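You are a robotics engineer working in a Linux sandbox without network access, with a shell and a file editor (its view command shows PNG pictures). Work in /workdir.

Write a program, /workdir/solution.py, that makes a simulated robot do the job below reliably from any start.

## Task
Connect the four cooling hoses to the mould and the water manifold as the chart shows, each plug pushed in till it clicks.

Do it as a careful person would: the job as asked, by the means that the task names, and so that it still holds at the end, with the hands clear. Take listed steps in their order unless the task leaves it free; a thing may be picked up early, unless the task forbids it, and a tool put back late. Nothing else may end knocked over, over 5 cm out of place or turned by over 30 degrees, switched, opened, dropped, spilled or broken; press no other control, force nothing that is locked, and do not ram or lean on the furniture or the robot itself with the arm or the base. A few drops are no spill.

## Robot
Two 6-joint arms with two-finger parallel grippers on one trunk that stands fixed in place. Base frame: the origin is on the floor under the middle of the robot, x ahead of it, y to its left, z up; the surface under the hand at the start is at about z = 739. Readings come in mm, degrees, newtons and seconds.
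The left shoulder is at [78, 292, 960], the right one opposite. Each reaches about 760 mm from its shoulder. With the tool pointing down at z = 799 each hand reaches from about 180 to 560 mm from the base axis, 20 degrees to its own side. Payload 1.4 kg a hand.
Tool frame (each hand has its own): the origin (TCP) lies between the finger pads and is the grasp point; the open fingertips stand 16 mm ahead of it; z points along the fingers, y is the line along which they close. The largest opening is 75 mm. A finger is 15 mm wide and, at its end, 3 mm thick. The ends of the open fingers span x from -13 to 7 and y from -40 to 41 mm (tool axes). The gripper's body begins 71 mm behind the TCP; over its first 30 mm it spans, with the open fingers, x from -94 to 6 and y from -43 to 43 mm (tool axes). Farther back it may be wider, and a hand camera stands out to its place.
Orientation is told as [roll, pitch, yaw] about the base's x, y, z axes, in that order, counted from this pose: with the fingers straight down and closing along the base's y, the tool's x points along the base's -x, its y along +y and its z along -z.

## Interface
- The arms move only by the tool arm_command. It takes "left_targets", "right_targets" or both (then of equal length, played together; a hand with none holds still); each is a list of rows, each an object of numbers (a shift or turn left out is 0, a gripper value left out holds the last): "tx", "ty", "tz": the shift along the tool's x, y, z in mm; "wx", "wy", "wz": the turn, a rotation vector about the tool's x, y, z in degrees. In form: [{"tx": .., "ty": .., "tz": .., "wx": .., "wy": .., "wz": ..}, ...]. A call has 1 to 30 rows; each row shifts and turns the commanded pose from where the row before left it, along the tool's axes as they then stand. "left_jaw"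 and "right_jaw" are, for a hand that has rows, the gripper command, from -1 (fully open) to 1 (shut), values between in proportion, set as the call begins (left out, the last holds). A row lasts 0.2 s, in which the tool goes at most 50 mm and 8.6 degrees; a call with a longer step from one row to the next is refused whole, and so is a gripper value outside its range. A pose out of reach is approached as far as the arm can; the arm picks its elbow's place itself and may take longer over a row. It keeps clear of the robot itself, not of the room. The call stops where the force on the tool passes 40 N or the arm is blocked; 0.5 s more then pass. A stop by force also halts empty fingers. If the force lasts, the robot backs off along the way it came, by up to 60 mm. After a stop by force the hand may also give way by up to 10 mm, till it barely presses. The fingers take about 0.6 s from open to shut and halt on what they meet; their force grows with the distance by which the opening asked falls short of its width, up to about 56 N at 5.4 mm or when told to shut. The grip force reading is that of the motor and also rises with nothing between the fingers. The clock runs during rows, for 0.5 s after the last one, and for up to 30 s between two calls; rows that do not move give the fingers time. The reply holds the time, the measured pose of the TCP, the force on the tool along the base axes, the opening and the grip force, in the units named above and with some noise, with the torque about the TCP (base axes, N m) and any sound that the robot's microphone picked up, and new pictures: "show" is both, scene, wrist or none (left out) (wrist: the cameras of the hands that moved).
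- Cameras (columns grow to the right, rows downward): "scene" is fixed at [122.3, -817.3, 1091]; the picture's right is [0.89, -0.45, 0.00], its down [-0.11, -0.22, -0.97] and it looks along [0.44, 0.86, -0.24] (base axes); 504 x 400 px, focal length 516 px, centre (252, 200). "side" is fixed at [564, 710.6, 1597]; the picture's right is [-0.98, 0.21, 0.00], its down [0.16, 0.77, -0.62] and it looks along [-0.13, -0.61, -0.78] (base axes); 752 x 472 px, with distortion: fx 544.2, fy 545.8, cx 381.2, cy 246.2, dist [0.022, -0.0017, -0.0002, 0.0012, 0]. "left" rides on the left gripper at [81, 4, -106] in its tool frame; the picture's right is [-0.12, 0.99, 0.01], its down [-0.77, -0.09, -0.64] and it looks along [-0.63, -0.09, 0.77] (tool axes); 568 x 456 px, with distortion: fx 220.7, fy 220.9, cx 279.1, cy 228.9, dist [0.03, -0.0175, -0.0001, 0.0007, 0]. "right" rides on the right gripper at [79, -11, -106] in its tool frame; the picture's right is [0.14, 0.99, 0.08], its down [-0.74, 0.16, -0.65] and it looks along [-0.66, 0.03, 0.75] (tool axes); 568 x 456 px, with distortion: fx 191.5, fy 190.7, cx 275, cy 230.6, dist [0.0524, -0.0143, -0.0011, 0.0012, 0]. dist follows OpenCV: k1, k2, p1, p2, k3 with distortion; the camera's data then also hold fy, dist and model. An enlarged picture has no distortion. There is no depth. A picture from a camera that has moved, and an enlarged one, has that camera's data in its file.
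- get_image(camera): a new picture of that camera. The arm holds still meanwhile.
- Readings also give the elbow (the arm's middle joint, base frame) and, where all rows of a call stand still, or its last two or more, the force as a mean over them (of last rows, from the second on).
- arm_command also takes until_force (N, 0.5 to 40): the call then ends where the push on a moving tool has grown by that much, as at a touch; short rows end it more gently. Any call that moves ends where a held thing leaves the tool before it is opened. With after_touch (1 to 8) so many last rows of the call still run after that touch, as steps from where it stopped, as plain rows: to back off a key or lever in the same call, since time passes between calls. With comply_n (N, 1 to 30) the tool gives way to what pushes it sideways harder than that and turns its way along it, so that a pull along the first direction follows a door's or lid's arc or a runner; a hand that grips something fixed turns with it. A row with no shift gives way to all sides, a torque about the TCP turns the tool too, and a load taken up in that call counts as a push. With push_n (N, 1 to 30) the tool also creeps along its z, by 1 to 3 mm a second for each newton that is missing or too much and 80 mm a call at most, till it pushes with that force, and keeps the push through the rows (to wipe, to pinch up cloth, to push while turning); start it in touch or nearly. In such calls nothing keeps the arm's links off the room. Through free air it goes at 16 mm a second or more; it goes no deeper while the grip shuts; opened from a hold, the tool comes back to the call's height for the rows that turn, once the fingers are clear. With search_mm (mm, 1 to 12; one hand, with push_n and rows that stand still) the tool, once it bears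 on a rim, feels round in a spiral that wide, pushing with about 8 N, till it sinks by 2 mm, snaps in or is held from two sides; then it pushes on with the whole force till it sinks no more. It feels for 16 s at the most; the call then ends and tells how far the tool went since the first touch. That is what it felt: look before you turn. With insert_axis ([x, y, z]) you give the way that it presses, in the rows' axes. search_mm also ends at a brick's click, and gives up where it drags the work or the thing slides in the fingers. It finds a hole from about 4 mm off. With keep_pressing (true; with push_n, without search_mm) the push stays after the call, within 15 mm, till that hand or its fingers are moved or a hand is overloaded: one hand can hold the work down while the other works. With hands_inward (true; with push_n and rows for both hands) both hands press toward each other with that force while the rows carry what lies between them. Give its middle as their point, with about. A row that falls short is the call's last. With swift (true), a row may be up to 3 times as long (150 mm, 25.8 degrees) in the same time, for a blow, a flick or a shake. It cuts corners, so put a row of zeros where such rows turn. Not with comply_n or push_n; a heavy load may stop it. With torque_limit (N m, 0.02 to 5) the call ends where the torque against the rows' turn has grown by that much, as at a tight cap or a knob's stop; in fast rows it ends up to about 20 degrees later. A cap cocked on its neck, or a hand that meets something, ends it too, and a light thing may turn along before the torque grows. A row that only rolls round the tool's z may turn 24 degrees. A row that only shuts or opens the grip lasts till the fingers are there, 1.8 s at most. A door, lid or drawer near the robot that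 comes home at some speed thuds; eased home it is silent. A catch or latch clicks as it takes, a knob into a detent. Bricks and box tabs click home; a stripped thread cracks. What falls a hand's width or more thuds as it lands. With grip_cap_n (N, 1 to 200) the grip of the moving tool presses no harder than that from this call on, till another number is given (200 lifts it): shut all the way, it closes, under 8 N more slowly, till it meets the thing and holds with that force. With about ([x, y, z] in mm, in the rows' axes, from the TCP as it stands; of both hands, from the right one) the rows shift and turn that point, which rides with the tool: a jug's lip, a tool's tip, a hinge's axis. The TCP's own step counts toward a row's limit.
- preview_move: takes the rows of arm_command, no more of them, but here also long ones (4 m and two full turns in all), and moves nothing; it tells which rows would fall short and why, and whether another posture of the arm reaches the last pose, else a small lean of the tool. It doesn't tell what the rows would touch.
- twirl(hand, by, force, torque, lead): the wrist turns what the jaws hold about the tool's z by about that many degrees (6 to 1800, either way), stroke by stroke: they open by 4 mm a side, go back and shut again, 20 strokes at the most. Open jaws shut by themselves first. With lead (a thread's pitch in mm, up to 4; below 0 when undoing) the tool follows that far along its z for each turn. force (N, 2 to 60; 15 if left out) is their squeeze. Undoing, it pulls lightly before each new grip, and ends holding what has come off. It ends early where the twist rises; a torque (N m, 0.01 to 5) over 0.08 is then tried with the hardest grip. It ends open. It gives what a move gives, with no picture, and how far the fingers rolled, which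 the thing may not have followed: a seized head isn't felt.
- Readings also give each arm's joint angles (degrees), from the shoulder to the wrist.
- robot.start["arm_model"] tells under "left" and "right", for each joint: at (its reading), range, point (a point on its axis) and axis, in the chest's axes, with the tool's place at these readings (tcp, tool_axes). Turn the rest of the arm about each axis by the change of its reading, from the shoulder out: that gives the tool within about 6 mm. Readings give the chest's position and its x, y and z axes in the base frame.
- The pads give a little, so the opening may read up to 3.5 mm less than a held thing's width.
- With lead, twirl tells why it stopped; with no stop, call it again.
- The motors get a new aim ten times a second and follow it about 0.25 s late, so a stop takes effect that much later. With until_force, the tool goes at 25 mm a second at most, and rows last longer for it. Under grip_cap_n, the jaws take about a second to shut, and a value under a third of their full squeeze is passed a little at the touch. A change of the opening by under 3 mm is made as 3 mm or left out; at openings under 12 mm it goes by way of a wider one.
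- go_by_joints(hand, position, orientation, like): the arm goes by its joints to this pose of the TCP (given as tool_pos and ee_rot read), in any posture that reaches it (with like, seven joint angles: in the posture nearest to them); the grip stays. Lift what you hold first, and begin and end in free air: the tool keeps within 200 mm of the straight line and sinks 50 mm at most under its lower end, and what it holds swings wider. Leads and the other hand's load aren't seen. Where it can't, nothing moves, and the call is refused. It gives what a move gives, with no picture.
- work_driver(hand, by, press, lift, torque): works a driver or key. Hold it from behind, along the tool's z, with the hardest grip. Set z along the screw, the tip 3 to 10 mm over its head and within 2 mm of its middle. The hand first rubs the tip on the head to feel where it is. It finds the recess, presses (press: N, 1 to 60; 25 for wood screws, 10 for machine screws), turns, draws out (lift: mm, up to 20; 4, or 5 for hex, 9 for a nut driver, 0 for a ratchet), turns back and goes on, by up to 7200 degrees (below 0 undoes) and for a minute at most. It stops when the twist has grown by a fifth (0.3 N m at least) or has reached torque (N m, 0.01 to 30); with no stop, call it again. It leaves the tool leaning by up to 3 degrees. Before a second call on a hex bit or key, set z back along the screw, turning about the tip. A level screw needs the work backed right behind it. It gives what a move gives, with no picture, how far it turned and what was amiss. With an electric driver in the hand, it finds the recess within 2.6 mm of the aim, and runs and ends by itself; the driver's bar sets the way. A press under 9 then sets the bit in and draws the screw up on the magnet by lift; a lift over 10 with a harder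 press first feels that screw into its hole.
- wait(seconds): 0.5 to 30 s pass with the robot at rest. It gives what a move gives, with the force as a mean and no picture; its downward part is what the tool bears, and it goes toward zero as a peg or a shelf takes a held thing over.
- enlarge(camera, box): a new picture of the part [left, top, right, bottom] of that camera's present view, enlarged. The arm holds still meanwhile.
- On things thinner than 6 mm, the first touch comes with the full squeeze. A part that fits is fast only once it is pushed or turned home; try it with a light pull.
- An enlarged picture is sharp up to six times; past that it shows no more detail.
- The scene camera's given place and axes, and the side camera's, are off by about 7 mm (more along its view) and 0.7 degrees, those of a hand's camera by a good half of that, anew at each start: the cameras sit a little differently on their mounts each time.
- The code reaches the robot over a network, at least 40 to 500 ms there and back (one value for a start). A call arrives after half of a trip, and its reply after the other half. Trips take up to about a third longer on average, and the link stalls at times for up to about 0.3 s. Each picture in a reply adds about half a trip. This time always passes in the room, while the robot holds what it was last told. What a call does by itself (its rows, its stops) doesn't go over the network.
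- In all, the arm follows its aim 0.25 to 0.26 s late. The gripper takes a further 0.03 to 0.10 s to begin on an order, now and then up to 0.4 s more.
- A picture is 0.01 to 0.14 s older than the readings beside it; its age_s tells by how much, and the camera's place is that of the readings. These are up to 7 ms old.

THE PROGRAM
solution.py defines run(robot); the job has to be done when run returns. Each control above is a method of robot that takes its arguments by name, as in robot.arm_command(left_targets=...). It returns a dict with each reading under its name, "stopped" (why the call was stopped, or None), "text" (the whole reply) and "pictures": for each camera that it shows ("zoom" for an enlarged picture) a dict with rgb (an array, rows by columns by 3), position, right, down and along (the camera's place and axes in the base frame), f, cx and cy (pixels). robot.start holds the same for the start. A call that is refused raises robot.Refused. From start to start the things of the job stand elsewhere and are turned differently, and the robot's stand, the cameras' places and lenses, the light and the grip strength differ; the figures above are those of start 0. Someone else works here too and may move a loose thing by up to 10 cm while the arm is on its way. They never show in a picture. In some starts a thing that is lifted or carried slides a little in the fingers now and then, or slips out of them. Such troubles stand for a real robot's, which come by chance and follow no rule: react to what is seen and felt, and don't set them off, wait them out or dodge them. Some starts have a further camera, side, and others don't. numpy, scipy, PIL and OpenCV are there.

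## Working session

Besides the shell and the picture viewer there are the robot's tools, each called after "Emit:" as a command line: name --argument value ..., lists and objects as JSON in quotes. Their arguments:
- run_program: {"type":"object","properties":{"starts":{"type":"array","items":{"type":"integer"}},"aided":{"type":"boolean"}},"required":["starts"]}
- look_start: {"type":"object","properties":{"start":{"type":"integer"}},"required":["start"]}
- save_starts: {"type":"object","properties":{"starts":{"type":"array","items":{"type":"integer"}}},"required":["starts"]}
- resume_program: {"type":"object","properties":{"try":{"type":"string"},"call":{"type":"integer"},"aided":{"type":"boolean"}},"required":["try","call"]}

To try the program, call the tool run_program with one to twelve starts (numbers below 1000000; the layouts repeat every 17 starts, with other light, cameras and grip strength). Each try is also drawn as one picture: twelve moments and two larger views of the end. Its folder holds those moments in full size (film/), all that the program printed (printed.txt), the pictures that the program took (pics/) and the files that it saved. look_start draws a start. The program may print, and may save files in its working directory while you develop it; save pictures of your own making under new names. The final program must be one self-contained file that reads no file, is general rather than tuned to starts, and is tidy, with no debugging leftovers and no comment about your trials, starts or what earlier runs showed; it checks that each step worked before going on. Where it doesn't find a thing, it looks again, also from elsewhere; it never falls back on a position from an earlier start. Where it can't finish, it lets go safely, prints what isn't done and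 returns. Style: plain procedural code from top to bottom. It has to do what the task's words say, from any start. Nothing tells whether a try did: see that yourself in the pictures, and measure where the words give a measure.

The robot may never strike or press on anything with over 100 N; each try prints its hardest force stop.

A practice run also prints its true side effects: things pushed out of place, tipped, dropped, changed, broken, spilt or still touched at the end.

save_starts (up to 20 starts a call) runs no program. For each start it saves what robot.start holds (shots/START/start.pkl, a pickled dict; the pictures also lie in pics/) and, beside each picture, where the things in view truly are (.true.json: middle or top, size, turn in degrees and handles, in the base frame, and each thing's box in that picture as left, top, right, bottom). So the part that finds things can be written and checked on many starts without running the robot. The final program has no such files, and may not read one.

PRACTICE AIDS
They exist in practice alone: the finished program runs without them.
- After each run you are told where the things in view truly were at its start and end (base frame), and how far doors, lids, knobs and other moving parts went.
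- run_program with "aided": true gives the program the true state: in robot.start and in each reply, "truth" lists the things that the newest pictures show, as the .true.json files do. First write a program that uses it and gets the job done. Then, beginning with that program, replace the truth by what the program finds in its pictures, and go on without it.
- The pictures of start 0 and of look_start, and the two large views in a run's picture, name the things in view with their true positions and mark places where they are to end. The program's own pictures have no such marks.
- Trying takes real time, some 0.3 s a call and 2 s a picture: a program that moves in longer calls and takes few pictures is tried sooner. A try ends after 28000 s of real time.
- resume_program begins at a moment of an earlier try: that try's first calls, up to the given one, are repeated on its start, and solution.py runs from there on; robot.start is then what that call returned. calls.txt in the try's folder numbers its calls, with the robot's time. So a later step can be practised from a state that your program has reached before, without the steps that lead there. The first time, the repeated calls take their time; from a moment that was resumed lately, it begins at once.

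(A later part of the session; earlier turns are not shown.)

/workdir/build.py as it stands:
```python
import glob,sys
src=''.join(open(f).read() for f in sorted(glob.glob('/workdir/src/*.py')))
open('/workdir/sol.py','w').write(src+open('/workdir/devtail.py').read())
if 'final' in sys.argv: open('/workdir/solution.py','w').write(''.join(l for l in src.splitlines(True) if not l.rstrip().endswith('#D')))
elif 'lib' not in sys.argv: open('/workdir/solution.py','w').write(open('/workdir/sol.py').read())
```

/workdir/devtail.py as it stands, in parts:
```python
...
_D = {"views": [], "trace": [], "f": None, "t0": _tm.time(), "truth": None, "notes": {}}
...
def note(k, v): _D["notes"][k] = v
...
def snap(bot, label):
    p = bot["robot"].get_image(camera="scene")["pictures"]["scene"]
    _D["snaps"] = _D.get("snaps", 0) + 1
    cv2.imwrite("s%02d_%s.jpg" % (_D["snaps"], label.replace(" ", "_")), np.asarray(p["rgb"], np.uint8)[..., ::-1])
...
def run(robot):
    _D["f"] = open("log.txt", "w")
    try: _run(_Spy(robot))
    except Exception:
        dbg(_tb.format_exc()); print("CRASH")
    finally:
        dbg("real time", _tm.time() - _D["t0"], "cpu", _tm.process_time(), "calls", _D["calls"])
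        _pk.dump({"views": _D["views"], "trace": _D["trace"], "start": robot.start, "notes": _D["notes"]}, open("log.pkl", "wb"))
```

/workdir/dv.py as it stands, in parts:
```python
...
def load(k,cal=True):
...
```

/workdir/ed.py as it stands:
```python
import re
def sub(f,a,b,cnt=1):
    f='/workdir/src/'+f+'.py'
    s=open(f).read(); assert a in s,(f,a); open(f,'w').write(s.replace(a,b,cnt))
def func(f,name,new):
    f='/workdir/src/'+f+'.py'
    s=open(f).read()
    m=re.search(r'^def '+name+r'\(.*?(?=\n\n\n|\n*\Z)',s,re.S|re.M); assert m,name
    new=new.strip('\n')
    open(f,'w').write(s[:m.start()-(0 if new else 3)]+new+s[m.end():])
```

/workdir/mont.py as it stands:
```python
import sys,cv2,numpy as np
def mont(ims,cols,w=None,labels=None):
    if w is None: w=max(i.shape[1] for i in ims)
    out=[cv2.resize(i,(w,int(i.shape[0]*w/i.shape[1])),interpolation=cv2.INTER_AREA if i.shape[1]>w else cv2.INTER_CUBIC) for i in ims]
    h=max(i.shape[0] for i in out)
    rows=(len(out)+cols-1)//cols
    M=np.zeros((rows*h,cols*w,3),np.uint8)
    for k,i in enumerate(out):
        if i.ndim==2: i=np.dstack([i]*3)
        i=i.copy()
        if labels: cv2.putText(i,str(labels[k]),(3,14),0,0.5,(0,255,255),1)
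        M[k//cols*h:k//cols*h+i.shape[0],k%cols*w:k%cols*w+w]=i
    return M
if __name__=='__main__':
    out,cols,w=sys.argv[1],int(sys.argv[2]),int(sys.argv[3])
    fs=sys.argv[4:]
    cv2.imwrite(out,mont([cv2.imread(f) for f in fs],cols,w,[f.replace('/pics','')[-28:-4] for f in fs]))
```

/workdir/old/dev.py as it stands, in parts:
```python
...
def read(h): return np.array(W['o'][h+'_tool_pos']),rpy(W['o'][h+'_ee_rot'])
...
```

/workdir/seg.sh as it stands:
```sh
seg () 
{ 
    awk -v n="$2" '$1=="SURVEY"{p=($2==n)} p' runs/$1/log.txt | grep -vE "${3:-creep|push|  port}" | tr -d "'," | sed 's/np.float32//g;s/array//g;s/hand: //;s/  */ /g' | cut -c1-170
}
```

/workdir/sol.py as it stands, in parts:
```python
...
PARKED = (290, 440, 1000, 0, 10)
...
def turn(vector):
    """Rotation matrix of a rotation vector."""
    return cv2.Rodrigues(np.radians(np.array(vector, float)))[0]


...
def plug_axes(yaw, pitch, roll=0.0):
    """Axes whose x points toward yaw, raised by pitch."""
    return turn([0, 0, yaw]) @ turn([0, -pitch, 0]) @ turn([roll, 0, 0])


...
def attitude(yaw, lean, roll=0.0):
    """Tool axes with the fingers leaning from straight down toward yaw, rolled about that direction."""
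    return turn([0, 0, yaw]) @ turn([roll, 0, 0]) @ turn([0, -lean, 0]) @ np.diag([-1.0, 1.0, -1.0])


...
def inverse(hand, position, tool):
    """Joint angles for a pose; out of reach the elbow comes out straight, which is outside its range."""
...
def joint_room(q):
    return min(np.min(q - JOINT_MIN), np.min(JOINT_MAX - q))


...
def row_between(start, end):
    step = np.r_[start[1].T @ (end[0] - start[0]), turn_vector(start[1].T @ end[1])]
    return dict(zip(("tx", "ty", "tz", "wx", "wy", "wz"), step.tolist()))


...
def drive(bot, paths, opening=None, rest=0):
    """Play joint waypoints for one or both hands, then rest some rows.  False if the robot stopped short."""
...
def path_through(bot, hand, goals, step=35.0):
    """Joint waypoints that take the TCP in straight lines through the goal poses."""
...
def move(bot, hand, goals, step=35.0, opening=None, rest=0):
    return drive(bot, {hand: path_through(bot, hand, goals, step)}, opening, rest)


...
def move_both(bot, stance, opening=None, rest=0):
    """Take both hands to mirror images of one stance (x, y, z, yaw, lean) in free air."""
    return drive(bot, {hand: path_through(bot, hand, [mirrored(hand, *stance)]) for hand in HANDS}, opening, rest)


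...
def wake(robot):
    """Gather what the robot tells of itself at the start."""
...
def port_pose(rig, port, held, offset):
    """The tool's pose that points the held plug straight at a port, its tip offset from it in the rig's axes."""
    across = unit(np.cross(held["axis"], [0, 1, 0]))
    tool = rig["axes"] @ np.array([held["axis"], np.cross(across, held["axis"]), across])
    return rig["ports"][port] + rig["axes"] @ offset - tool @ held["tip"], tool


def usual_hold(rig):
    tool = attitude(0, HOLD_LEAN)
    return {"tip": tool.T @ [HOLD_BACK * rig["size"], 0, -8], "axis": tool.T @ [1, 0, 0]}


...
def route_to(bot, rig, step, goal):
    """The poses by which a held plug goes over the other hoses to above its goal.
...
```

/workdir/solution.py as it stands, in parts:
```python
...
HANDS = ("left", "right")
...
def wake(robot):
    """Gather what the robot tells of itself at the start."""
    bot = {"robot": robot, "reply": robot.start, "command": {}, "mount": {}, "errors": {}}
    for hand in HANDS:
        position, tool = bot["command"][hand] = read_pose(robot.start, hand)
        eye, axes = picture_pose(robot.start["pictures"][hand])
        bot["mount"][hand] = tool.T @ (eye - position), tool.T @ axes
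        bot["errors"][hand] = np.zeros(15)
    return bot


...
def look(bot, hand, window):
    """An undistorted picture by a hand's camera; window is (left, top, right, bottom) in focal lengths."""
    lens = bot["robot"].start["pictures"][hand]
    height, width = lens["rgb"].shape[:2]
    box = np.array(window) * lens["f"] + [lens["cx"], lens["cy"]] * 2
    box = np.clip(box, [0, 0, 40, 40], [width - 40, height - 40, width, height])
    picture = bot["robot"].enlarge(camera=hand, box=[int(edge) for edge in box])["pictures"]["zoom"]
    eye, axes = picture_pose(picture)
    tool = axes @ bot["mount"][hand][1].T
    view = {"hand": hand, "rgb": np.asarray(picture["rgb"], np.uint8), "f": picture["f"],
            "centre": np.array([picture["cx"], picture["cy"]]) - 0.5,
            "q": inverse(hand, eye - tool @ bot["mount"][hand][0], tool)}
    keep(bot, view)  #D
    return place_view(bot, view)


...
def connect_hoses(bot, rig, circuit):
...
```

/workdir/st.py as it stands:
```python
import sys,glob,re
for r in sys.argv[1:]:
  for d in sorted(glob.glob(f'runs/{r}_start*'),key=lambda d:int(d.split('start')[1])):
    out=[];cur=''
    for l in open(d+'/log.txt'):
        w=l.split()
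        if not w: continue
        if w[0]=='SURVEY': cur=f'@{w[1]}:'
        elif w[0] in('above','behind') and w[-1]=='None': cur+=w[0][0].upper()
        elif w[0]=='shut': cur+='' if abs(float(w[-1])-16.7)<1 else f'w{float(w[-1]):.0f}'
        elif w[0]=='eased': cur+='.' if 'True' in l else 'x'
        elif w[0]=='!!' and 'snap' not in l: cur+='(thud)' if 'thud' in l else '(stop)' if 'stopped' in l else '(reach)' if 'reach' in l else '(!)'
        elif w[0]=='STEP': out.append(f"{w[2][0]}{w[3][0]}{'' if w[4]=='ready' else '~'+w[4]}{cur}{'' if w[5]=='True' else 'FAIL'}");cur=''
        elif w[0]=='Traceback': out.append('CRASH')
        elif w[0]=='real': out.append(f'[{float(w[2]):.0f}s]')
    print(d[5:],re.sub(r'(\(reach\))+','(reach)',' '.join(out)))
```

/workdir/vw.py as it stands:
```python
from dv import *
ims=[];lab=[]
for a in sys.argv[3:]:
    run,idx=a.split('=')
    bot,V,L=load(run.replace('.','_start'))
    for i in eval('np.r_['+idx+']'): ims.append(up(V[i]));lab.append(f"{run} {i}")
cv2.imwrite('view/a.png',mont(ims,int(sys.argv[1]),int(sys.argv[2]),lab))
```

```bash
cd /workdir && python3 - <<'E'
import re
s=open('st.py').read()
s=s.replace("    print(d[5:],' '.join(out))","    print(d[5:],re.sub(r'(\\(reach\\))+','(reach)',' '.join(out)))")
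open('st.py','w').write(s)
E
. ./seg.sh; seg 014_start2 81 | head -20; echo; seg 014_start13 76 | head -20; echo; grep -h '!!' runs/014_start*/log.txt | sed 's/.*call [0-9]* //' | sed 's/[0-9.]\+/N/g' | sort | uniq -c | sort -rn | cut -c1-400 | head -20
```

```text
SURVEY 81 call 185 [(y -263 11 -46 -131 68) (r -126 -452 9 -90 99) (b -162 284 9 103 98) (r -83 96 10 88 98) (g -81 -382 9 -84 98) (g -137 -111 9 118 95) (b -100 -284 10 
options [(9 6 l True -2) (21 6 l False -2) (23 6 r False -2) (24 5 l True -409) (28 3 l True -409) (28 5 r True -409)]
 !! t 351.6 call 187 ["left hand out of reach approached as far as the arm can: row 28 (row 28: the arm would meet the robots body; short by 5.0 mm and 0.0 degrees)" "sto
STEP yellow 6 left ready False
EDGE 85 [(([-259.9 16.3 -40.9]) ([-4.9 -5.4 -6.9]) [(0.7018041) (0.4031503)])]

SURVEY 76 call 161 [(y -294 -97 -46 179 97) (b -179 -310 9 -89 100) (r -47 237 9 101 100) (r -120 -288 9 -112 99) (g -62 -399 9 -94 99) (g -135 -140 8 117 96) (y -30 -77 
options [(14 2 r True -97) (18 2 l True -97) (21 2 r False -97) (26 2 l False -97) (27 5 r True -116) (27 5 r True -426)]
 !! t 227.4 call 163 ["stopped in row 25 (right hand): the arm was blocked (arm near the robots body); the commanded pose is now the measured one"]
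STEP yellow 2 right ready False
EDGE 80 [(([-295. -98.3 -46.4]) ([-7.8 0.1 -6.2]) [(0.94759166) (0.9196277)])]

     90 ["left hand out of reach, approached as far as the arm can: row N (row N: the arm would meet the robot's body; short by N mm and N degrees)"]
     73 ['left hand out of reach, approached as far as the arm can: row N (row N: joint N at its end (N is at the shoulder); short by N mm and N degrees)']
     59 ['right hand out of reach, approached as far as the arm can: row N (row N: joint N at its end (N is at the shoulder); short by N mm and N degrees)']
     54 ["right hand out of reach, approached as far as the arm can: row N (row N: the arm would meet the robot's body; short by N mm and N degrees)"]
     17 ['right hand out of reach, approached as far as the arm can: row N (row N: the arm would meet the other arm; short by N mm and N degrees)']
     17 ['left hand out of reach, approached as far as the arm can: row N (row N: the arm would meet the other arm; short by N mm and N degrees)']
      9 ['heard: snap']
      7 ['stopped in row N (right hand): the force on the tool passed its limit at N N (the readings are from after the stop); the commanded pose is now the measured one']
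      5 ["left hand out of reach, approached as far as the arm can: row N (row N: the arm would meet the robot's body; short by N mm and N degrees)", "stopped in row N (left hand): the arm was blocked (arm near the robot's body); the commanded pose is now the measured one"]
      4 ['stopped in row N (left hand): the force on the tool passed its limit at N N (the readings are from after the stop); the commanded pose is now the measured one']
      4 ["left hand out of reach, approached as far as the arm can: row N (row N: the arm can't take that pose from this posture; short by N mm and N degrees)"]
      3 ['left hand out of reach, approached as far as the arm can: row N (row N: joint N, N at its end (N is at the shoulder); short by N mm and N degrees)']
      3 ["right hand out of reach, approached as far as the arm can: row N (row N: the arm would meet the robot's body; short by N mm and N degrees)", "stopped in row N (right hand): the arm was blocked (arm near the robot's body); the commanded pose is now the measured one"]
      2 ['right hand out of reach, approached as far as the arm can: row N (row N: joint N, N at its end (N is at the shoulder); short by N mm and N degrees)']
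      2 ["right hand out of reach, approached as far as the arm can: row N (row N: the arm can't take that pose from this posture; short by N mm and N degrees)"]
      1 ['stopped in row N (left hand): the arm was blocked; the commanded pose is now the measured one']
      1 ['right hand out of reach, approached as far as the arm can: row N (row N: the arm would meet the other arm; short by N mm and N degrees)', 'stopped in row N (left hand): the arm was blocked (arm near the other arm); the commanded pose is now the measured one']
      1 ['left hand out of reach, approached as far as the arm can: row N (row N: the arm would meet the other arm; short by N mm and N degrees)', 'right hand out of reach, approached as far as the arm can: row N (row N: the arm would meet the other arm; short by N mm and N degrees)', 'stopped in row N (left hand): the arm was blocked (arm near the other arm); the commanded pose is now the measure
      1 ['left hand out of reach, approached as far as the arm can: row N (row N: joint N at its end (N is at the shoulder); short by N mm and N degrees)', 'right hand out of reach, approached as far as the arm can: row N (row N: joint N at its end (N is at the shoulder); short by N mm and N degrees)']
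      1 ['left hand out of reach, approached as far as the arm can: row N (row N: joint N at its end (N is at the shoulder); short by N mm and N degrees)', "right hand out of reach, approached as far as the arm can: row N (row N: the arm would meet the robot's body; short by N mm and N degrees)"]
```

```bash
cd /workdir && ls runs/014_start13 runs/014_start0 | head -60; python3 st.py 014 | cut -c1-400; python3 sn.py 3 500 014.13=0,1,2 014.0=0,1,2; cat sn.py
```

```text
runs/014_start0:
calls.txt
film
film.png
log.pkl
log.txt
pics
printed.txt
s01_show_2.jpg
s02_after_2.jpg
s03_pick_6.jpg
s04_after_6.jpg
s05_pick_6.jpg
s06_after_6.jpg
s07_show_5.jpg
s08_after_5.jpg
s09_after_5.jpg
s10_after_5.jpg
s11_pick_6.jpg
s12_after_6.jpg
s13_pick_6.jpg
s14_after_6.jpg
s15_show_5.jpg
s16_after_5.jpg
s17_pick_6.jpg
s18_after_6.jpg
s19_pick_3.jpg
s20_after_3.jpg
solution.py

runs/014_start13:
calls.txt
film
film.png
log.pkl
log.txt
pics
printed.txt
s01_show_6.jpg
s02_after_6.jpg
s03_pick_2.jpg
s04_after_2.jpg
s05_pick_2.jpg
s06_after_2.jpg
s07_show_5.jpg
s08_after_5.jpg
s09_after_5.jpg
s10_after_2.jpg
s11_pick_2.jpg
s12_after_2.jpg
s13_after_5.jpg
s14_show_5.jpg
s15_after_5.jpg
s16_after_5.jpg
solution.py
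014_start0 2l@50:(thud). 6l@62:(stop)FAIL 6r~relay@68:(reach)w0(reach)FAIL 5r@76:xFAIL 5r~relay@90:w0FAIL 5r~relay@99:w0FAIL 6l@108:(stop)FAIL 6r~relay@114:(reach)w0(reach)FAIL 5r@122:. 6l~relay@136:(reach)w0(reach)FAIL 3l~relay@146:(reach)w0(reach)FAIL [1402s]
014_start2 5l~relay@50:AFAIL 5r~relay@55: 2l~relay@62: 2l@69:. 6l@81:(stop)FAIL 6l@87:(stop)FAIL 5l@93:AFAIL 6r~relay@100:(stop)FAIL 5r~relay@106: 5r@115:BFAIL [665s]
014_start3 2l@50:. 6l@62:(stop)FAIL 6l@70:(reach)x(reach)xx(stop)x(reach)(stop)FAIL 5r~relay@91: 5r@100:(reach)(stop)x(reach)(stop)x(reach)x(reach)xFAIL 5l@121:(reach)(stop)(reach)(thud)(thud)(reach)FAIL 6l@136:(stop)FAIL 6r~relay@144:(reach)w0(reach)FAIL 5l@153:A(reach)FAIL 6l@160:(reach)(stop)BFAIL [1662s]
014_start6 1l~relay@52: 2l@59:. 6r~relay@71:(reach)w0(reach)FAIL 6r~relay@79:(reach)w0(reach)FAIL 6l~relay@87:(reach)(stop)FAIL 6r~relay@93:(reach)w0(reach)FAIL 6r@101:(reach)A(reach)FAIL 6r@108:(reach)A(reach)FAIL 3r~relay@115:(reach)(stop)AFAIL 6l~relay@122:A(reach)FAIL [591s]
014_start8 2l@51:. 6l~relay@63:(reach)w0(reach)FAIL 6l~relay@71:(reach)w0(reach)FAIL 6r~relay@79:(reach)w0(reach)FAIL 1l~relay@87:w0(reach)FAIL 5r~relay@96:AFAIL 6l~relay@103:(reach)w0(reach)FAIL 5l@117:(reach)A(reach)FAIL 5r~relay@124:A(reach)FAIL 1l~relay@131:(reach)(stop)FAIL [640s]
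014_start12 6l@50:. 4r~relay@62: 2l~relay@71:(reach)w0(reach)FAIL 2r@79:(stop)FAIL 5r@85:(reach)FAIL 5r@100:(stop)FAIL 5r@108:(reach)FAIL 5r@123:(stop)(stop)FAIL 5l~relay@131:A(reach)FAIL 2l~relay@138:(reach)w0(reach)FAIL [715s]
014_start13 6l@56:. 2l~relay@68:(reach)w0(reach)FAIL 2r@76:(stop)FAIL 5r@82:(reach)FAIL 5r~relay@97:(reach) 2l@106:(reach)A(reach)FAIL 2l~relay@113:(reach)w0FAIL 5r~relay@121:(reach)w0(reach)FAIL 5r@130:(reach)FAIL 5r~relay@145:(stop)FAIL [760s]
014_start15 1l~relay@50: Fl~relay@57: 2l@64:. 6l~relay@76:(reach)w0(reach)FAIL 6r@84:(reach)B(reach)FAIL 5l@91:(reach)A(reach)FAIL 5r@98:(reach)(stop)(reach)FAIL 6r@113:(reach)A(reach)FAIL 5l~relay@120:(reach)A(reach)FAIL Fl@127:(reach)A(reach)FAIL [595s]
import sys,glob,cv2,numpy as np
from mont import mont
ims=[];lab=[]
for a in sys.argv[3:]:
    run,_,idx=a.partition('=');F=sorted(glob.glob('runs/'+run.replace('.','_start')+'/s[0-9]*.jpg'))
    for i in (eval('np.r_['+idx+']') if idx else range(len(F))):
        if i<len(F): ims.append(cv2.imread(F[i])[120:390,0:380]);lab.append(run+' '+F[i].split('/')[-1][1:-4])
cv2.imwrite('view/a.png',mont(ims,int(sys.argv[1]),int(sys.argv[2]),lab))
```

View /workdir/view/a.png

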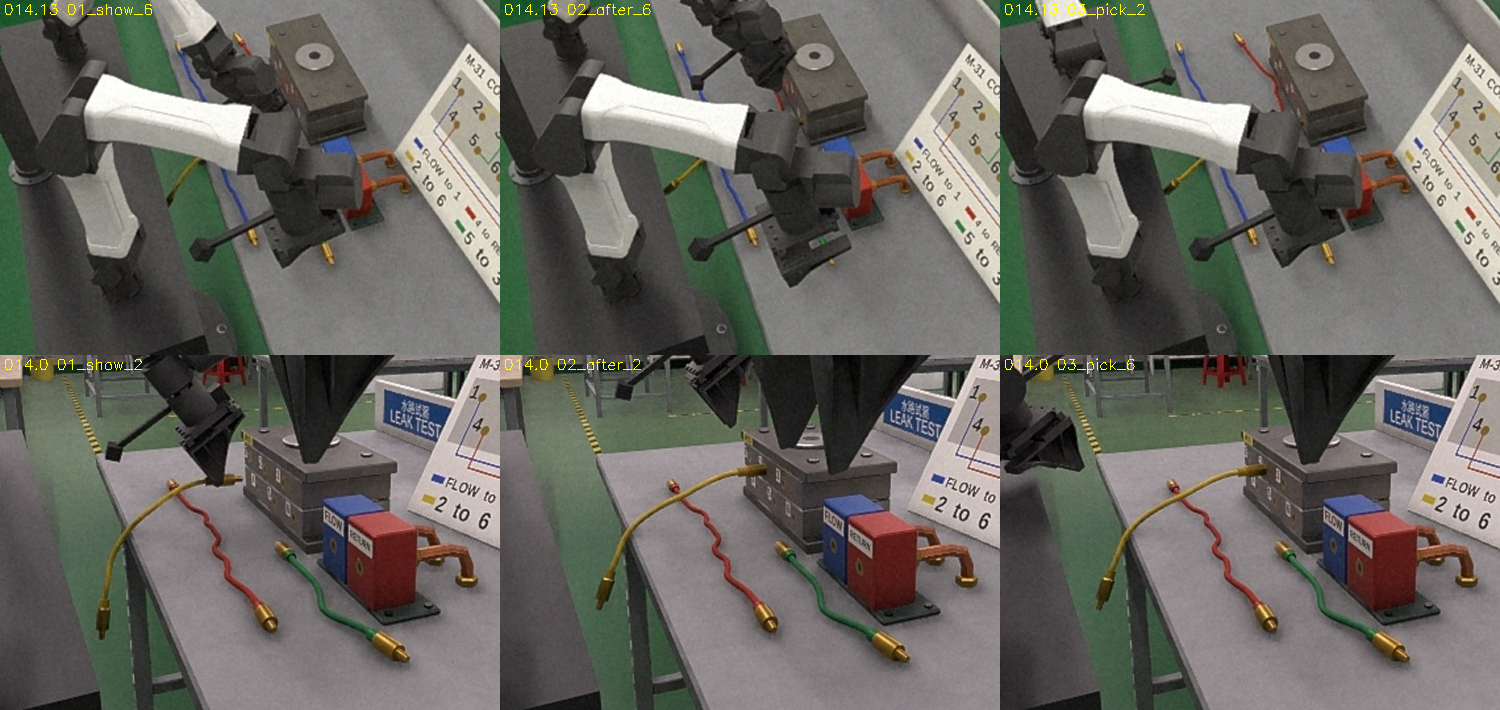

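View /workdir/start0/pics/000_side.png

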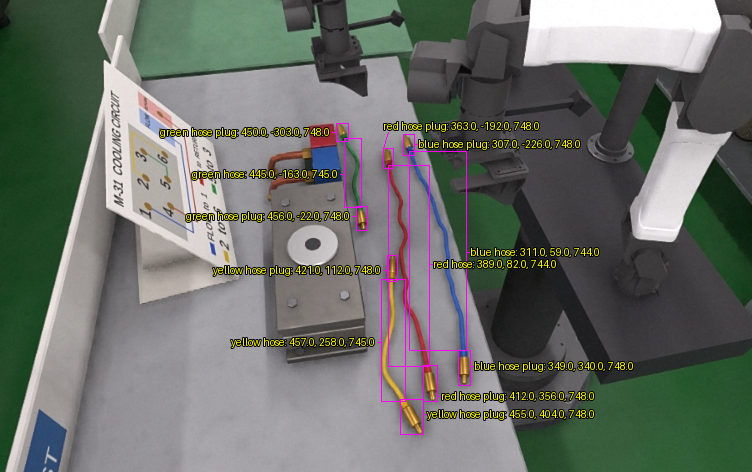

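```bash
cd /workdir && . ./seg.sh; seg 014_start0 50 | head -12; python3 build.py lib; cat > probe_tail.py <<'E'

def dbg(*a): pass
def trace(*a): pass
def keep(*a): pass
import re
def run(robot):
    f=open('log.txt','w')
    bot=wake(robot)
    def pv(hand, poses):
        ps=[bot['command'][hand]]+poses
        o=robot.preview_move(**{hand+'_targets':[row_between(a,b) for a,b in zip(ps,ps[1:])]})
        return o['text']
    def ex(): return [l for l in bot['reply']['text'].split('\n') if 'reach' in l or 'stopped' in l]
    move_both(bot,PARKED,opening=40)
    for y in (-30,100,250):
        for yaw in (0,-60,-110,-150):
            if y>200 and yaw<-120: continue
            for lean in (0,20):
                R=attitude(yaw,lean)
                if joint_room(inverse('left',np.array([330.,y,800]),R))<0: print('skip',y,yaw,lean,file=f); continue
                move(bot,'left',[(np.array([330.,y,850]),R)])
                for z in (770,720):
                    t=pv('left',[(np.array([x,y,z],float),R) for x in range(330,120,-10)])
                    print('BODY',y,yaw,lean,z,t[:260].replace('\n',' '),ex(),file=f,flush=True)
    move_both(bot,PARKED,opening=30)
    P=np.array([380.,-100,900]); A=plug_axes(-90,0)
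    for lean,roll in ((50,0),(60,0),(75,0),(60,50),(60,-50)):
        Rr=A@turn([roll,0,0])@attitude(180,lean); Rl=A@attitude(0,35)
        move(bot,'left',[(P-200*A[:,0],Rl)],opening=30)
        move(bot,'right',[(P,Rr)],opening=17,rest=3)
        t=pv('left',[(bot['command']['right'][0]-d*A[:,0],Rl) for d in range(150,0,-5)])
        print('HANDS',lean,roll,inverse('right',P,Rr).round(),t[:400].replace('\n',' '),ex(),file=f,flush=True)
E
cat sol.py probe_tail.py > solution.py
```

```text
SURVEY 50 call 68 [(b -168 -358 10 -91 100) (b -156 212 9 74 99) (r -114 -322 10 -96 99) (r -95 230 9 85 97) (y -55 281 9 107 96) (g -31 -145 9 87 95) (g -22 -428 8 -84 9
options [(5 2 l True -41) (8 6 l True -41) (16 2 l False 306) (17 2 l False -41) (19 6 l False 306) (19 2 r False -41)]
 above 54 [(([-77.5 -41.6 10.6]) [(0.9980469)])]
 behind 55 [-77.5 -42.3 8.7] 2.87 1.0 0.78 {left yaw: 0 lean: 35.0 back: 44.0 roll: 0 opening: 22}
 down [1. 0.2 0.6]
 shut [0.9 0.5 0.7] 16.64
 !! t 97.8 call 84 [heard: thud thud thud]
 hold 57 0.8 [46.2 -0.5 -9.1] [-0.7 -2. ]
 fits 14.35 14.35
 entered (0 0.5) [2.3 0.3 0.3] [ 6.3 -1.6 4.2]
 !! t 120.5 call 105 [heard: snap]
 eased [13.1 -1. -0.2] True 21
```

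Emit:
run_program --starts '[0]' --aided true

```text
start 0: the program ran to its end; ended at 83 s after 83 calls; force stops 0; side effects: none; picture: runs/015_start0/film.png
truly, at the start (base frame, mm): blue hose middle [311.0, 59.0, 744.0]; blue hose plug middle [349.0, 340.0, 748.0], turned -16.0 degrees; blue hose plug middle [307.0, -226.0, 748.0], turned -180.0 degrees; red hose middle [389.0, 82.0, 744.0]; red hose plug middle [412.0, 356.0, 748.0], turned -4.0 degrees; red hose plug middle [363.0, -192.0, 748.0], turned 167.0 degrees; yellow hose middle [457.0, 258.0, 745.0]; yellow hose plug middle [455.0, 404.0, 748.0], turned -164.0 degrees; yellow hose plug middle [421.0, 112.0, 748.0], turned -14.0 degrees; green hose middle [445.0, -163.0, 745.0]; green hose plug middle [456.0, -22.0, 748.0], turned 177.0 degrees; green hose plug middle [450.0, -303.0, 748.0], turned 7.0 degrees
truly, at the end (base frame, mm): blue hose middle [311.0, 59.0, 744.0]; blue hose plug middle [349.0, 340.0, 748.0], turned -16.0 degrees; blue hose plug middle [307.0, -226.0, 748.0], turned -180.0 degrees; red hose middle [389.0, 82.0, 744.0]; red hose plug middle [412.0, 356.0, 748.0], turned -4.0 degrees; red hose plug middle [363.0, -192.0, 748.0], turned 167.0 degrees; yellow hose middle [457.0, 258.0, 745.0]; yellow hose plug middle [455.0, 404.0, 748.0], turned -164.0 degrees; yellow hose plug middle [421.0, 112.0, 748.0], turned -14.0 degrees; green hose middle [445.0, -163.0, 745.0]; green hose plug middle [456.0, -22.0, 748.0], turned 177.0 degrees; green hose plug middle [450.0, -303.0, 748.0], turned 7.0 degrees; cooling chart middle [823.0, -122.0, 866.0], turned -84.0 degrees
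```

```bash
cd /workdir && head -c 900 runs/015*/log.txt; echo; grep HANDS runs/015*/log.txt
```

```text
BODY -30 0 0 770 left hand would fall short: row 18, 19, 20, 21 (row 18: the arm would meet the robot's body; short by 11.0 mm and 0.0 degrees; no clear posture reaches the last pose from here) []
BODY -30 0 0 720 left hand would fall short: row 8, 9, 10, 11, 12, 13, 14, 15, 16, 17, 18, 19, 20, 21 (row 8: the arm would meet the robot's body; short by 8.0 mm and 0.0 degrees; no clear posture reaches the last pose from here) []
BODY -30 0 20 770 left hand would fall short: row 5, 6, 7, 8, 9, 10, 11, 12, 13, 14, 15, 16, 17, 18, 19, 20, 21 (row 5: the arm would meet the robot's body; short by 13.0 mm and 0.0 degrees; no clear posture reaches the last pose from here) []
BODY -30 0 20 720 left hand would fall short: row 5, 6, 7, 8, 9, 10, 11, 12, 13, 14, 15, 16, 17, 18, 19, 20, 21 (row 5: the arm would meet the robot's body; short by 12.0 mm and 0.0 degrees; no clear posture reaches the last p
HANDS 50 0 [ 18.  14. 115.  32. -47. -64.] every row is in reach []
HANDS 60 0 [ 14.  14. 120.  24. -57. -64.] every row is in reach []
HANDS 75 0 [  9.  16. 128.   5. -73. -58.] every row is in reach []
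HANDS 60 50 [ 19.   4. 157. -45. -44. -73.] every row is in reach []
HANDS 60 -50 [ 11.  51.  73.  90. -67. -72.] every row is in reach []
```

```bash
cd /workdir && python3 - <<'E'
import re
for l in open('runs/015_start0/log.txt'):
    w=l.split()
    if w[0]=='BODY':
        m=re.search(r'\(row (\d+): ([^;]*); short by ([\d.]+)',l)
        print(w[1:5], (330-10*(int(m[1])-1)+float(m[3]), m[2][-18:]) if m else l[18:70], l.strip()[-40:] if not l.strip().endswith('[]') else '')
    elif w[0]=='skip': print(l.strip())
E
```

```text
['-30', '0', '0', '770'] (171.0, "t the robot's body") 
['-30', '0', '0', '720'] (268.0, "t the robot's body") 
['-30', '0', '20', '770'] (303.0, "t the robot's body") 
['-30', '0', '20', '720'] (302.0, "t the robot's body") 
['-30', '-60', '0', '770'] (207.0, "t the robot's body") 
['-30', '-60', '0', '720'] (216.0, "t the robot's body") 
['-30', '-60', '20', '770'] (234.0, "t the robot's body") 
['-30', '-60', '20', '720'] (234.0, "t the robot's body") 
['-30', '-110', '0', '770'] (239.0, "t the robot's body") 
['-30', '-110', '0', '720'] (235.0, "t the robot's body") 
['-30', '-110', '20', '770'] (230.0, "t the robot's body") 
['-30', '-110', '20', '720'] (231.0, "t the robot's body") 
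['-30', '-150', '0', '770'] (267.0, "t the robot's body") 
['-30', '-150', '0', '720'] (261.0, "t the robot's body") 
['-30', '-150', '20', '770'] (246.0, "t the robot's body") 
['-30', '-150', '20', '720'] (246.0, "t the robot's body") 
['100', '0', '0', '770'] (171.0, "t the robot's body") 
['100', '0', '0', '720'] (268.0, "t the robot's body") 
['100', '0', '20', '770'] (303.0, "t the robot's body") 
['100', '0', '20', '720'] (302.0, "t the robot's body") 
['100', '-60', '0', '770'] (207.0, "t the robot's body") 
['100', '-60', '0', '720'] (216.0, "t the robot's body") 
['100', '-60', '20', '770'] (234.0, "t the robot's body") 
['100', '-60', '20', '720'] (233.0, "t the robot's body") 
['100', '-110', '0', '770'] (239.0, "t the robot's body") 
['100', '-110', '0', '720'] (234.0, "t the robot's body") 
['100', '-110', '20', '770'] (230.0, "t the robot's body") 
['100', '-110', '20', '720'] (231.0, "t the robot's body") 
['100', '-150', '0', '770'] (267.0, "t the robot's body") 
['100', '-150', '0', '720'] (261.0, "t the robot's body") 
['100', '-150', '20', '770'] (246.0, "t the robot's body") 
['100', '-150', '20', '720'] (246.0, "t the robot's body") 
['250', '0', '0', '770'] (197.0, "t the robot's body") 
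['250', '0', '0', '720'] (266.0, "t the robot's body") 
['250', '0', '20', '770'] (303.0, "t the robot's body") 
['250', '0', '20', '720'] (302.0, "t the robot's body") 
['250', '-60', '0', '770'] (207.0, "t the robot's body") 
['250', '-60', '0', '720'] (215.0, "t the robot's body") 
['250', '-60', '20', '770'] (233.0, "t the robot's body") 
['250', '-60', '20', '720'] (233.0, "t the robot's body") 
['250', '-110', '0', '770'] (237.0, "t the robot's body") 
['250', '-110', '0', '720'] (234.0, "t the robot's body") 
['250', '-110', '20', '770'] (230.0, "t the robot's body") 
['250', '-110', '20', '720'] (230.0, "t the robot's body") 
```

```bash
cd /workdir && python3 st.py 013 | cut -c1-330; ls runs/013_start1 runs/013_start13 | tr '\n' ' '
```

```text
013_start0 6l@50:(thud). 5r~relay@60: 5r@67:. Rl~relay@77: Rl~relay@84:AFAIL 2l~relay@89:AFAIL 4l@94:. Rl~relay@104:AFAIL 2l@113:AFAIL [511s]
013_start1 6l~relay@50: 6l@57:. 2l@67:. 5r@77:(stop)x. Fl@90:. Rr@100:. 4l@110:(stop)x. 1l@123:. 3l~relay@149:AFAIL [999s]
013_start2 6l~relay@50: 6l@57:. 3l@67:AFAIL 2r~relay@72:AFAIL 5r~relay@77:(reach)A(reach)FAIL 3l@82:AFAIL [377s]
013_start6 6l~relay@52: 6l~relay@59: 6r@66:. 2r@76:. 5r~relay@86: 5r@93:(thud)FAIL 5r@100:w0FAIL 3r@107:. Fr~relay@117: Fr@124:xxxx(thud)FAIL 5r@143:FAIL [953s]
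013_start8 6l@51:. 2l@61:. 5r~relay@71:(thud) Fl@78:. Rr@88:. 4l@98:. [1041s]
013_start12 6l@50:. 5r@60:xxx. 2r@79:w0FAIL 2r@86:. 3l@96:AFAIL Fl~relay@101: Fr@108:. Rr~relay@118: Rr@125:. 4r@135:FAIL 1l@141:. 4r@151:w0FAIL [942s]
013_start13 6l@56:. 5r@66:. 3l@76:. Fl~relay@86:w12 Fr@93:. Rr~relay@103: Rr@110:. 4l@120:. 1l@130:. 2l@152:AFAIL [887s]
013_start16 6l@50:. 2r@60:FAIL 2r@69:AFAIL 5r~relay@74:w0FAIL 2r@81:AFAIL [378s]
runs/013_start1: calls.txt film film.png log.pkl log.txt pics printed.txt s01_after_6.jpg s02_show_6.jpg s03_after_6.jpg s04_show_2.jpg s05_after_2.jpg s06_show_5.jpg s07_after_5.jpg s08_show_FLOW.jpg s09_after_FLOW.jpg s10_show_RETURN.jpg s11_after_RETURN.jpg s12_show_4.jpg s13_after_4.jpg s14_show_1.jpg s15_after_1.jpg s16_after_3.jpg solution.py  runs/013_start13: calls.txt film film.png log.pkl log.txt pics printed.txt s01_show_6.jpg s02_after_6.jpg s03_show_5.jpg s04_after_5.jpg s05_show_3.jpg s06_after_3.jpg s07_after_FLOW.jpg s08_show_FLOW.jpg s09_after_FLOW.jpg s10_after_RETURN.jpg s11_show_RETURN.jpg s12_after_RETURN.jpg s13_show_4.jpg s14_after_4.jpg s15_show_1.jpg s16_after_1.jpg s17_after_2.jpg solution.py 
```

```bash
cd /workdir && . ./seg.sh; seg 013_start1 77 'creep|push|port|options' | head -20; python3 vw.py 3 480 013.1=77,79,83,85,90,92
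```

```text
SURVEY 77 call 190 [(b -156 -404 10 -102 99) (b -155 163 9 96 98) (g -116 -457 9 -116 98) (r -59 -495 9 -91 97) (r -105 51 9 98 94) (g -22 -193 8 81 91) (y -116 -14 9 -97
 above 81 [(([ -17.4 -163.8 8. ]) [(0.98183256)])] {right yaw: 0 lean: 33.0 back: 42.5 roll: -16 opening: 22}
 behind 82 [ -17.3 -165. 7. ] -5.1 0.97 0.74 {right yaw: 0 lean: 33.0 back: 42.5 roll: -16 opening: 22}
 down [-0.3 1.7 1.6]
 shut [ 0.8 -0.5 1.4] 16.46
 hold 84 0.6 [42.6 0.5 -7.9] [0.7 5.1]
 fits 0.85 0.85
 entered (0 0.5) [-4.2 -0.2 -0.8] [0. 0.6 1. ]
 !! t 328.4 call 228 [stopped in row 2 (right hand): the force on the tool passed its limit at 40 N (the readings are from after the stop); the commanded pose is now the 
 eased [ 8.7 -1.8 2.1] False 24
 hold 87 0.55 [ 43.1 0.7 -11.6] [ 0.9 -1.2]
 fits 6.85 6.85
 entered (0 2) [ 4.4 -1.3 1.4] [0.1 8.8 2.6]
 !! t 351.6 call 248 [heard: snap]
 eased [15.3 -0.8 1.9] True 18
STEP green 5 right ready True
```

View /workdir/view/a.png

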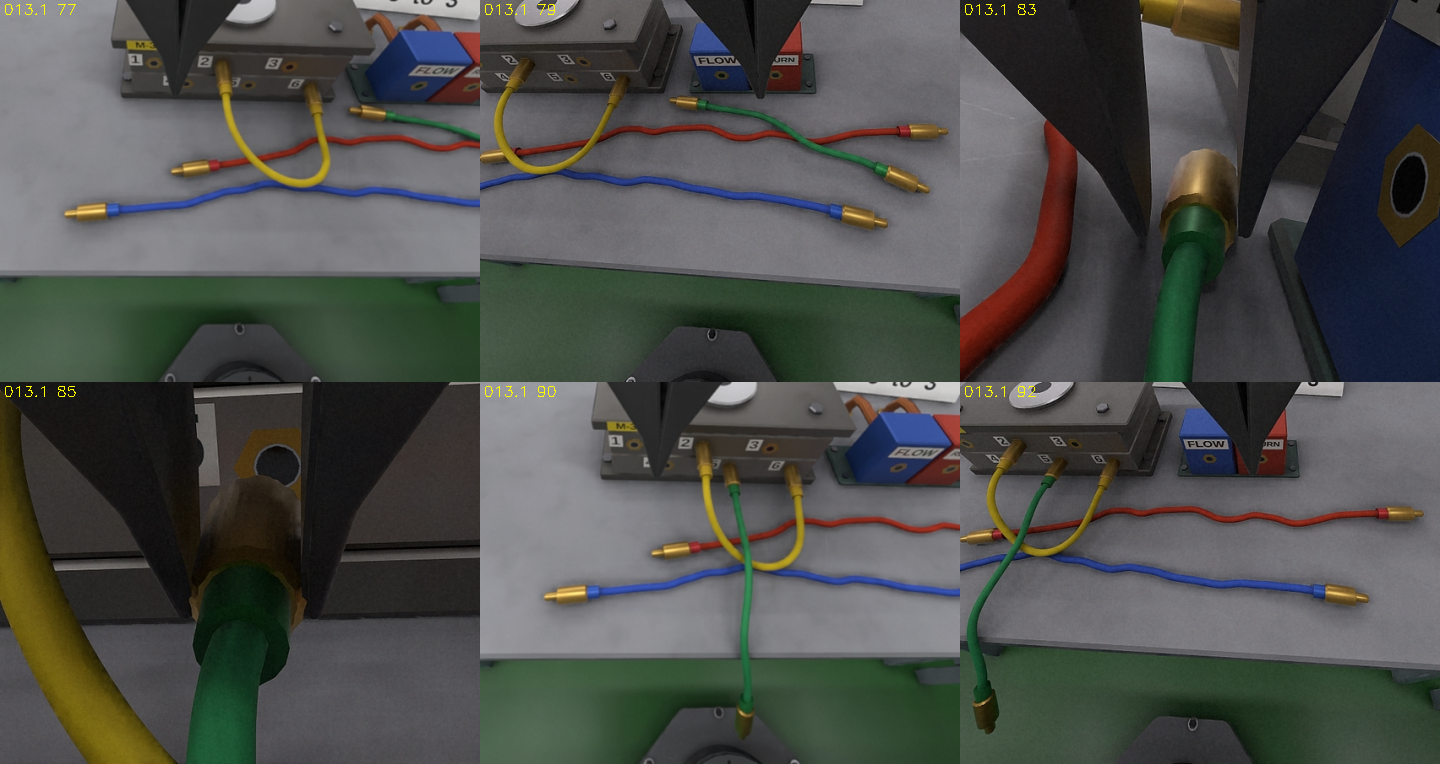

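```bash
cd /workdir && cat build.py && sed -n 76,88p runs/014_start0/calls.txt | cut -c1-120; python3 - <<'E'
from ed import *
sub('b_kin','''    bot = {"robot": robot, "reply": robot.start, "command": {}, "mount": {}, "errors": {}}''','''    bot = {"robot": robot, "reply": robot.start, "lens": robot.start["pictures"], "command": {}, "mount": {}, "errors": {}}''')
sub('b_kin','''lens = bot["robot"].start["pictures"][hand]''','''lens = bot["lens"][hand]''')
E
cat > res.py <<'E'
# usage: python3 res.py 014_start0 "{'2':'yellow'}" body.py   -> solution.py that resumes with that try's calibration
import sys,pickle,base64,subprocess,numpy as np
subprocess.run(['python3','build.py'])
L=pickle.load(open(f'runs/{sys.argv[1]}/log.pkl','rb'))
st={k:v for k,v in L['start'].items() if k not in('pictures','truth')}
st['pictures']={h:dict({k:v for k,v in L['start']['pictures'][h].items() if k!='rgb'},shape=L['start']['pictures'][h]['rgb'].shape) for h in('left','right')}
blob=base64.b64encode(pickle.dumps((st,L['notes']['errors'],dict(L['notes']['rig'],seated={})))).decode()
body=''.join('    '+l for l in open(sys.argv[3])) if len(sys.argv)>3 else '    connect_hoses(bot, rig, circuit)\n'
open('solution.py','a').write(f'''
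import base64 as _b64, types as _ty
def _run(robot):
    st, errors, rig = _pk.loads(_b64.b64decode({blob!r}))
    for p in st["pictures"].values(): p["rgb"] = np.zeros(p["shape"], np.uint8)
    bot = wake(_ty.SimpleNamespace(start=st))
    bot.update(robot=robot, reply=robot.start, errors=errors)
    note("errors", errors); note("rig", rig); _D["start"] = st
    zero = [dict(tx=0.0)]
    bot["reply"] = robot.arm_command(left_targets=zero, right_targets=zero)
    for hand in HANDS: bot["command"][hand] = _CMD[hand]
    rig["seated"] = {sys.argv[2]}
    circuit = {{"green": ["5", "3"], "yellow": ["2", "6"], "red": ["4", "RETURN"], "blue": ["1", "FLOW"]}}
{body}
''')
# commanded poses at the call
import os
call=int(os.environ['CALL']); t=None
for l in open(f'runs/{sys.argv[1]}/calls.txt'):
    pass
lines=open(f'runs/{sys.argv[1]}/calls.txt').read().split('\n')
import re
n=sum(1 for l in lines if re.match(r'\s*(\d+)',l) and int(re.match(r'\s*(\d+)',l)[1])<=call and 'arm_command' in l)
cmd={}
for c,o in L['trace'][:n]: cmd.update(c)
print('time at that call',L['trace'][n-1][1]['time_s'])
open('solution.py','a').write('_CMD = _pk.loads(_b64.b64decode(%r))\n'%base64.b64encode(pickle.dumps(cmd)).decode())
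E
sed -i 's/"start": robot.start, "notes"/"start": _D.get("start", robot.start), "notes"/' devtail.py
```

```text
import glob,sys
src=''.join(open(f).read() for f in sorted(glob.glob('/workdir/src/*.py')))
open('/workdir/sol.py','w').write(src+open('/workdir/devtail.py').read())
if 'final' in sys.argv: open('/workdir/solution.py','w').write(''.join(l for l in src.splitlines(True) if not l.rstrip().endswith('#D')))
elif 'lib' not in sys.argv: open('/workdir/solution.py','w').write(open('/workdir/sol.py').read())
76 80.4 s arm_command
77 81.6 s arm_command
78 82.6 s arm_command
79 84.7 s arm_command
80 84.8 s enlarge
81 86.6 s arm_command
82 88.2 s arm_command
83 94.6 s arm_command
84 97.8 s arm_command
85 97.9 s get_image
86 98.7 s arm_command
87 103.1 s arm_command
88 103.2 s enlarge
```

```bash
cd /workdir && cat > b1.py <<'E'
hand='left';held=usual_hold(rig)
step={'hand':hand,'anchor':None,'short':True,'plug':{'axis':plug_axes(-104,0)[:,0]}}
goal=port_pose(rig,'2',held,[-35,0,-8])
path=path_through(bot,hand,route_to(bot,rig,step,goal),18)
for i in range(0,len(path),3):
    drive(bot,{hand:path[i:i+3]});snap(bot,'a%d'%i)
path=path_through(bot,hand,[goal],14)
for i in range(0,len(path),2):
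    drive(bot,{hand:path[i:i+2]});snap(bot,'b%d'%i)
E
CALL=82 python3 res.py 014_start0 "{}" b1.py
```

```text
time at that call 88.2
```

Emit:
resume_program --try "014_start0" --call 82 --aided true

```text
start 0: the program ran to its end; ended at 108 s after 33 calls; force stops 0; side effects: cw yellow b is still touched; picture: runs/016_start0/film.png
truly, at the start (base frame, mm): blue hose middle [311.0, 59.0, 744.0]; blue hose plug middle [349.0, 340.0, 748.0], turned -16.0 degrees; blue hose plug middle [307.0, -226.0, 748.0], turned -180.0 degrees; red hose middle [389.0, 82.0, 744.0]; red hose plug middle [412.0, 356.0, 748.0], turned -4.0 degrees; red hose plug middle [363.0, -192.0, 748.0], turned 167.0 degrees; yellow hose middle [457.0, 258.0, 745.0]; yellow hose plug middle [455.0, 404.0, 748.0], turned -164.0 degrees; yellow hose plug middle [421.0, 112.0, 748.0], turned -14.0 degrees; green hose middle [445.0, -163.0, 745.0]; green hose plug middle [456.0, -22.0, 748.0], turned 177.0 degrees; green hose plug middle [450.0, -303.0, 748.0], turned 7.0 degrees
truly, at the end (base frame, mm): blue hose middle [311.0, 59.0, 744.0]; blue hose plug middle [344.0, 341.0, 748.0], turned -12.0 degrees; blue hose plug middle [309.0, -226.0, 748.0], turned -179.0 degrees; red hose middle [389.0, 82.0, 744.0]; red hose plug middle [412.0, 356.0, 748.0], turned -6.0 degrees; red hose plug middle [363.0, -192.0, 748.0], turned 175.0 degrees; yellow hose middle [304.0, 156.0, 747.0]; yellow hose plug middle [231.0, 142.0, 624.0], turned 11.0 degrees; yellow hose plug middle [429.0, 147.0, 810.0], turned 54.0 degrees; green hose middle [445.0, -163.0, 745.0]; green hose plug middle [456.0, -22.0, 748.0], turned 177.0 degrees; green hose plug middle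 [450.0, -303.0, 748.0], turned 7.0 degrees
```

```bash
cd /workdir && ls -d runs/016*; cat runs/016*/log.txt; python3 sn.py 5 320 016.0
```

```text
runs/016_start0
real time 96.04 cpu 0.48 calls 33
```

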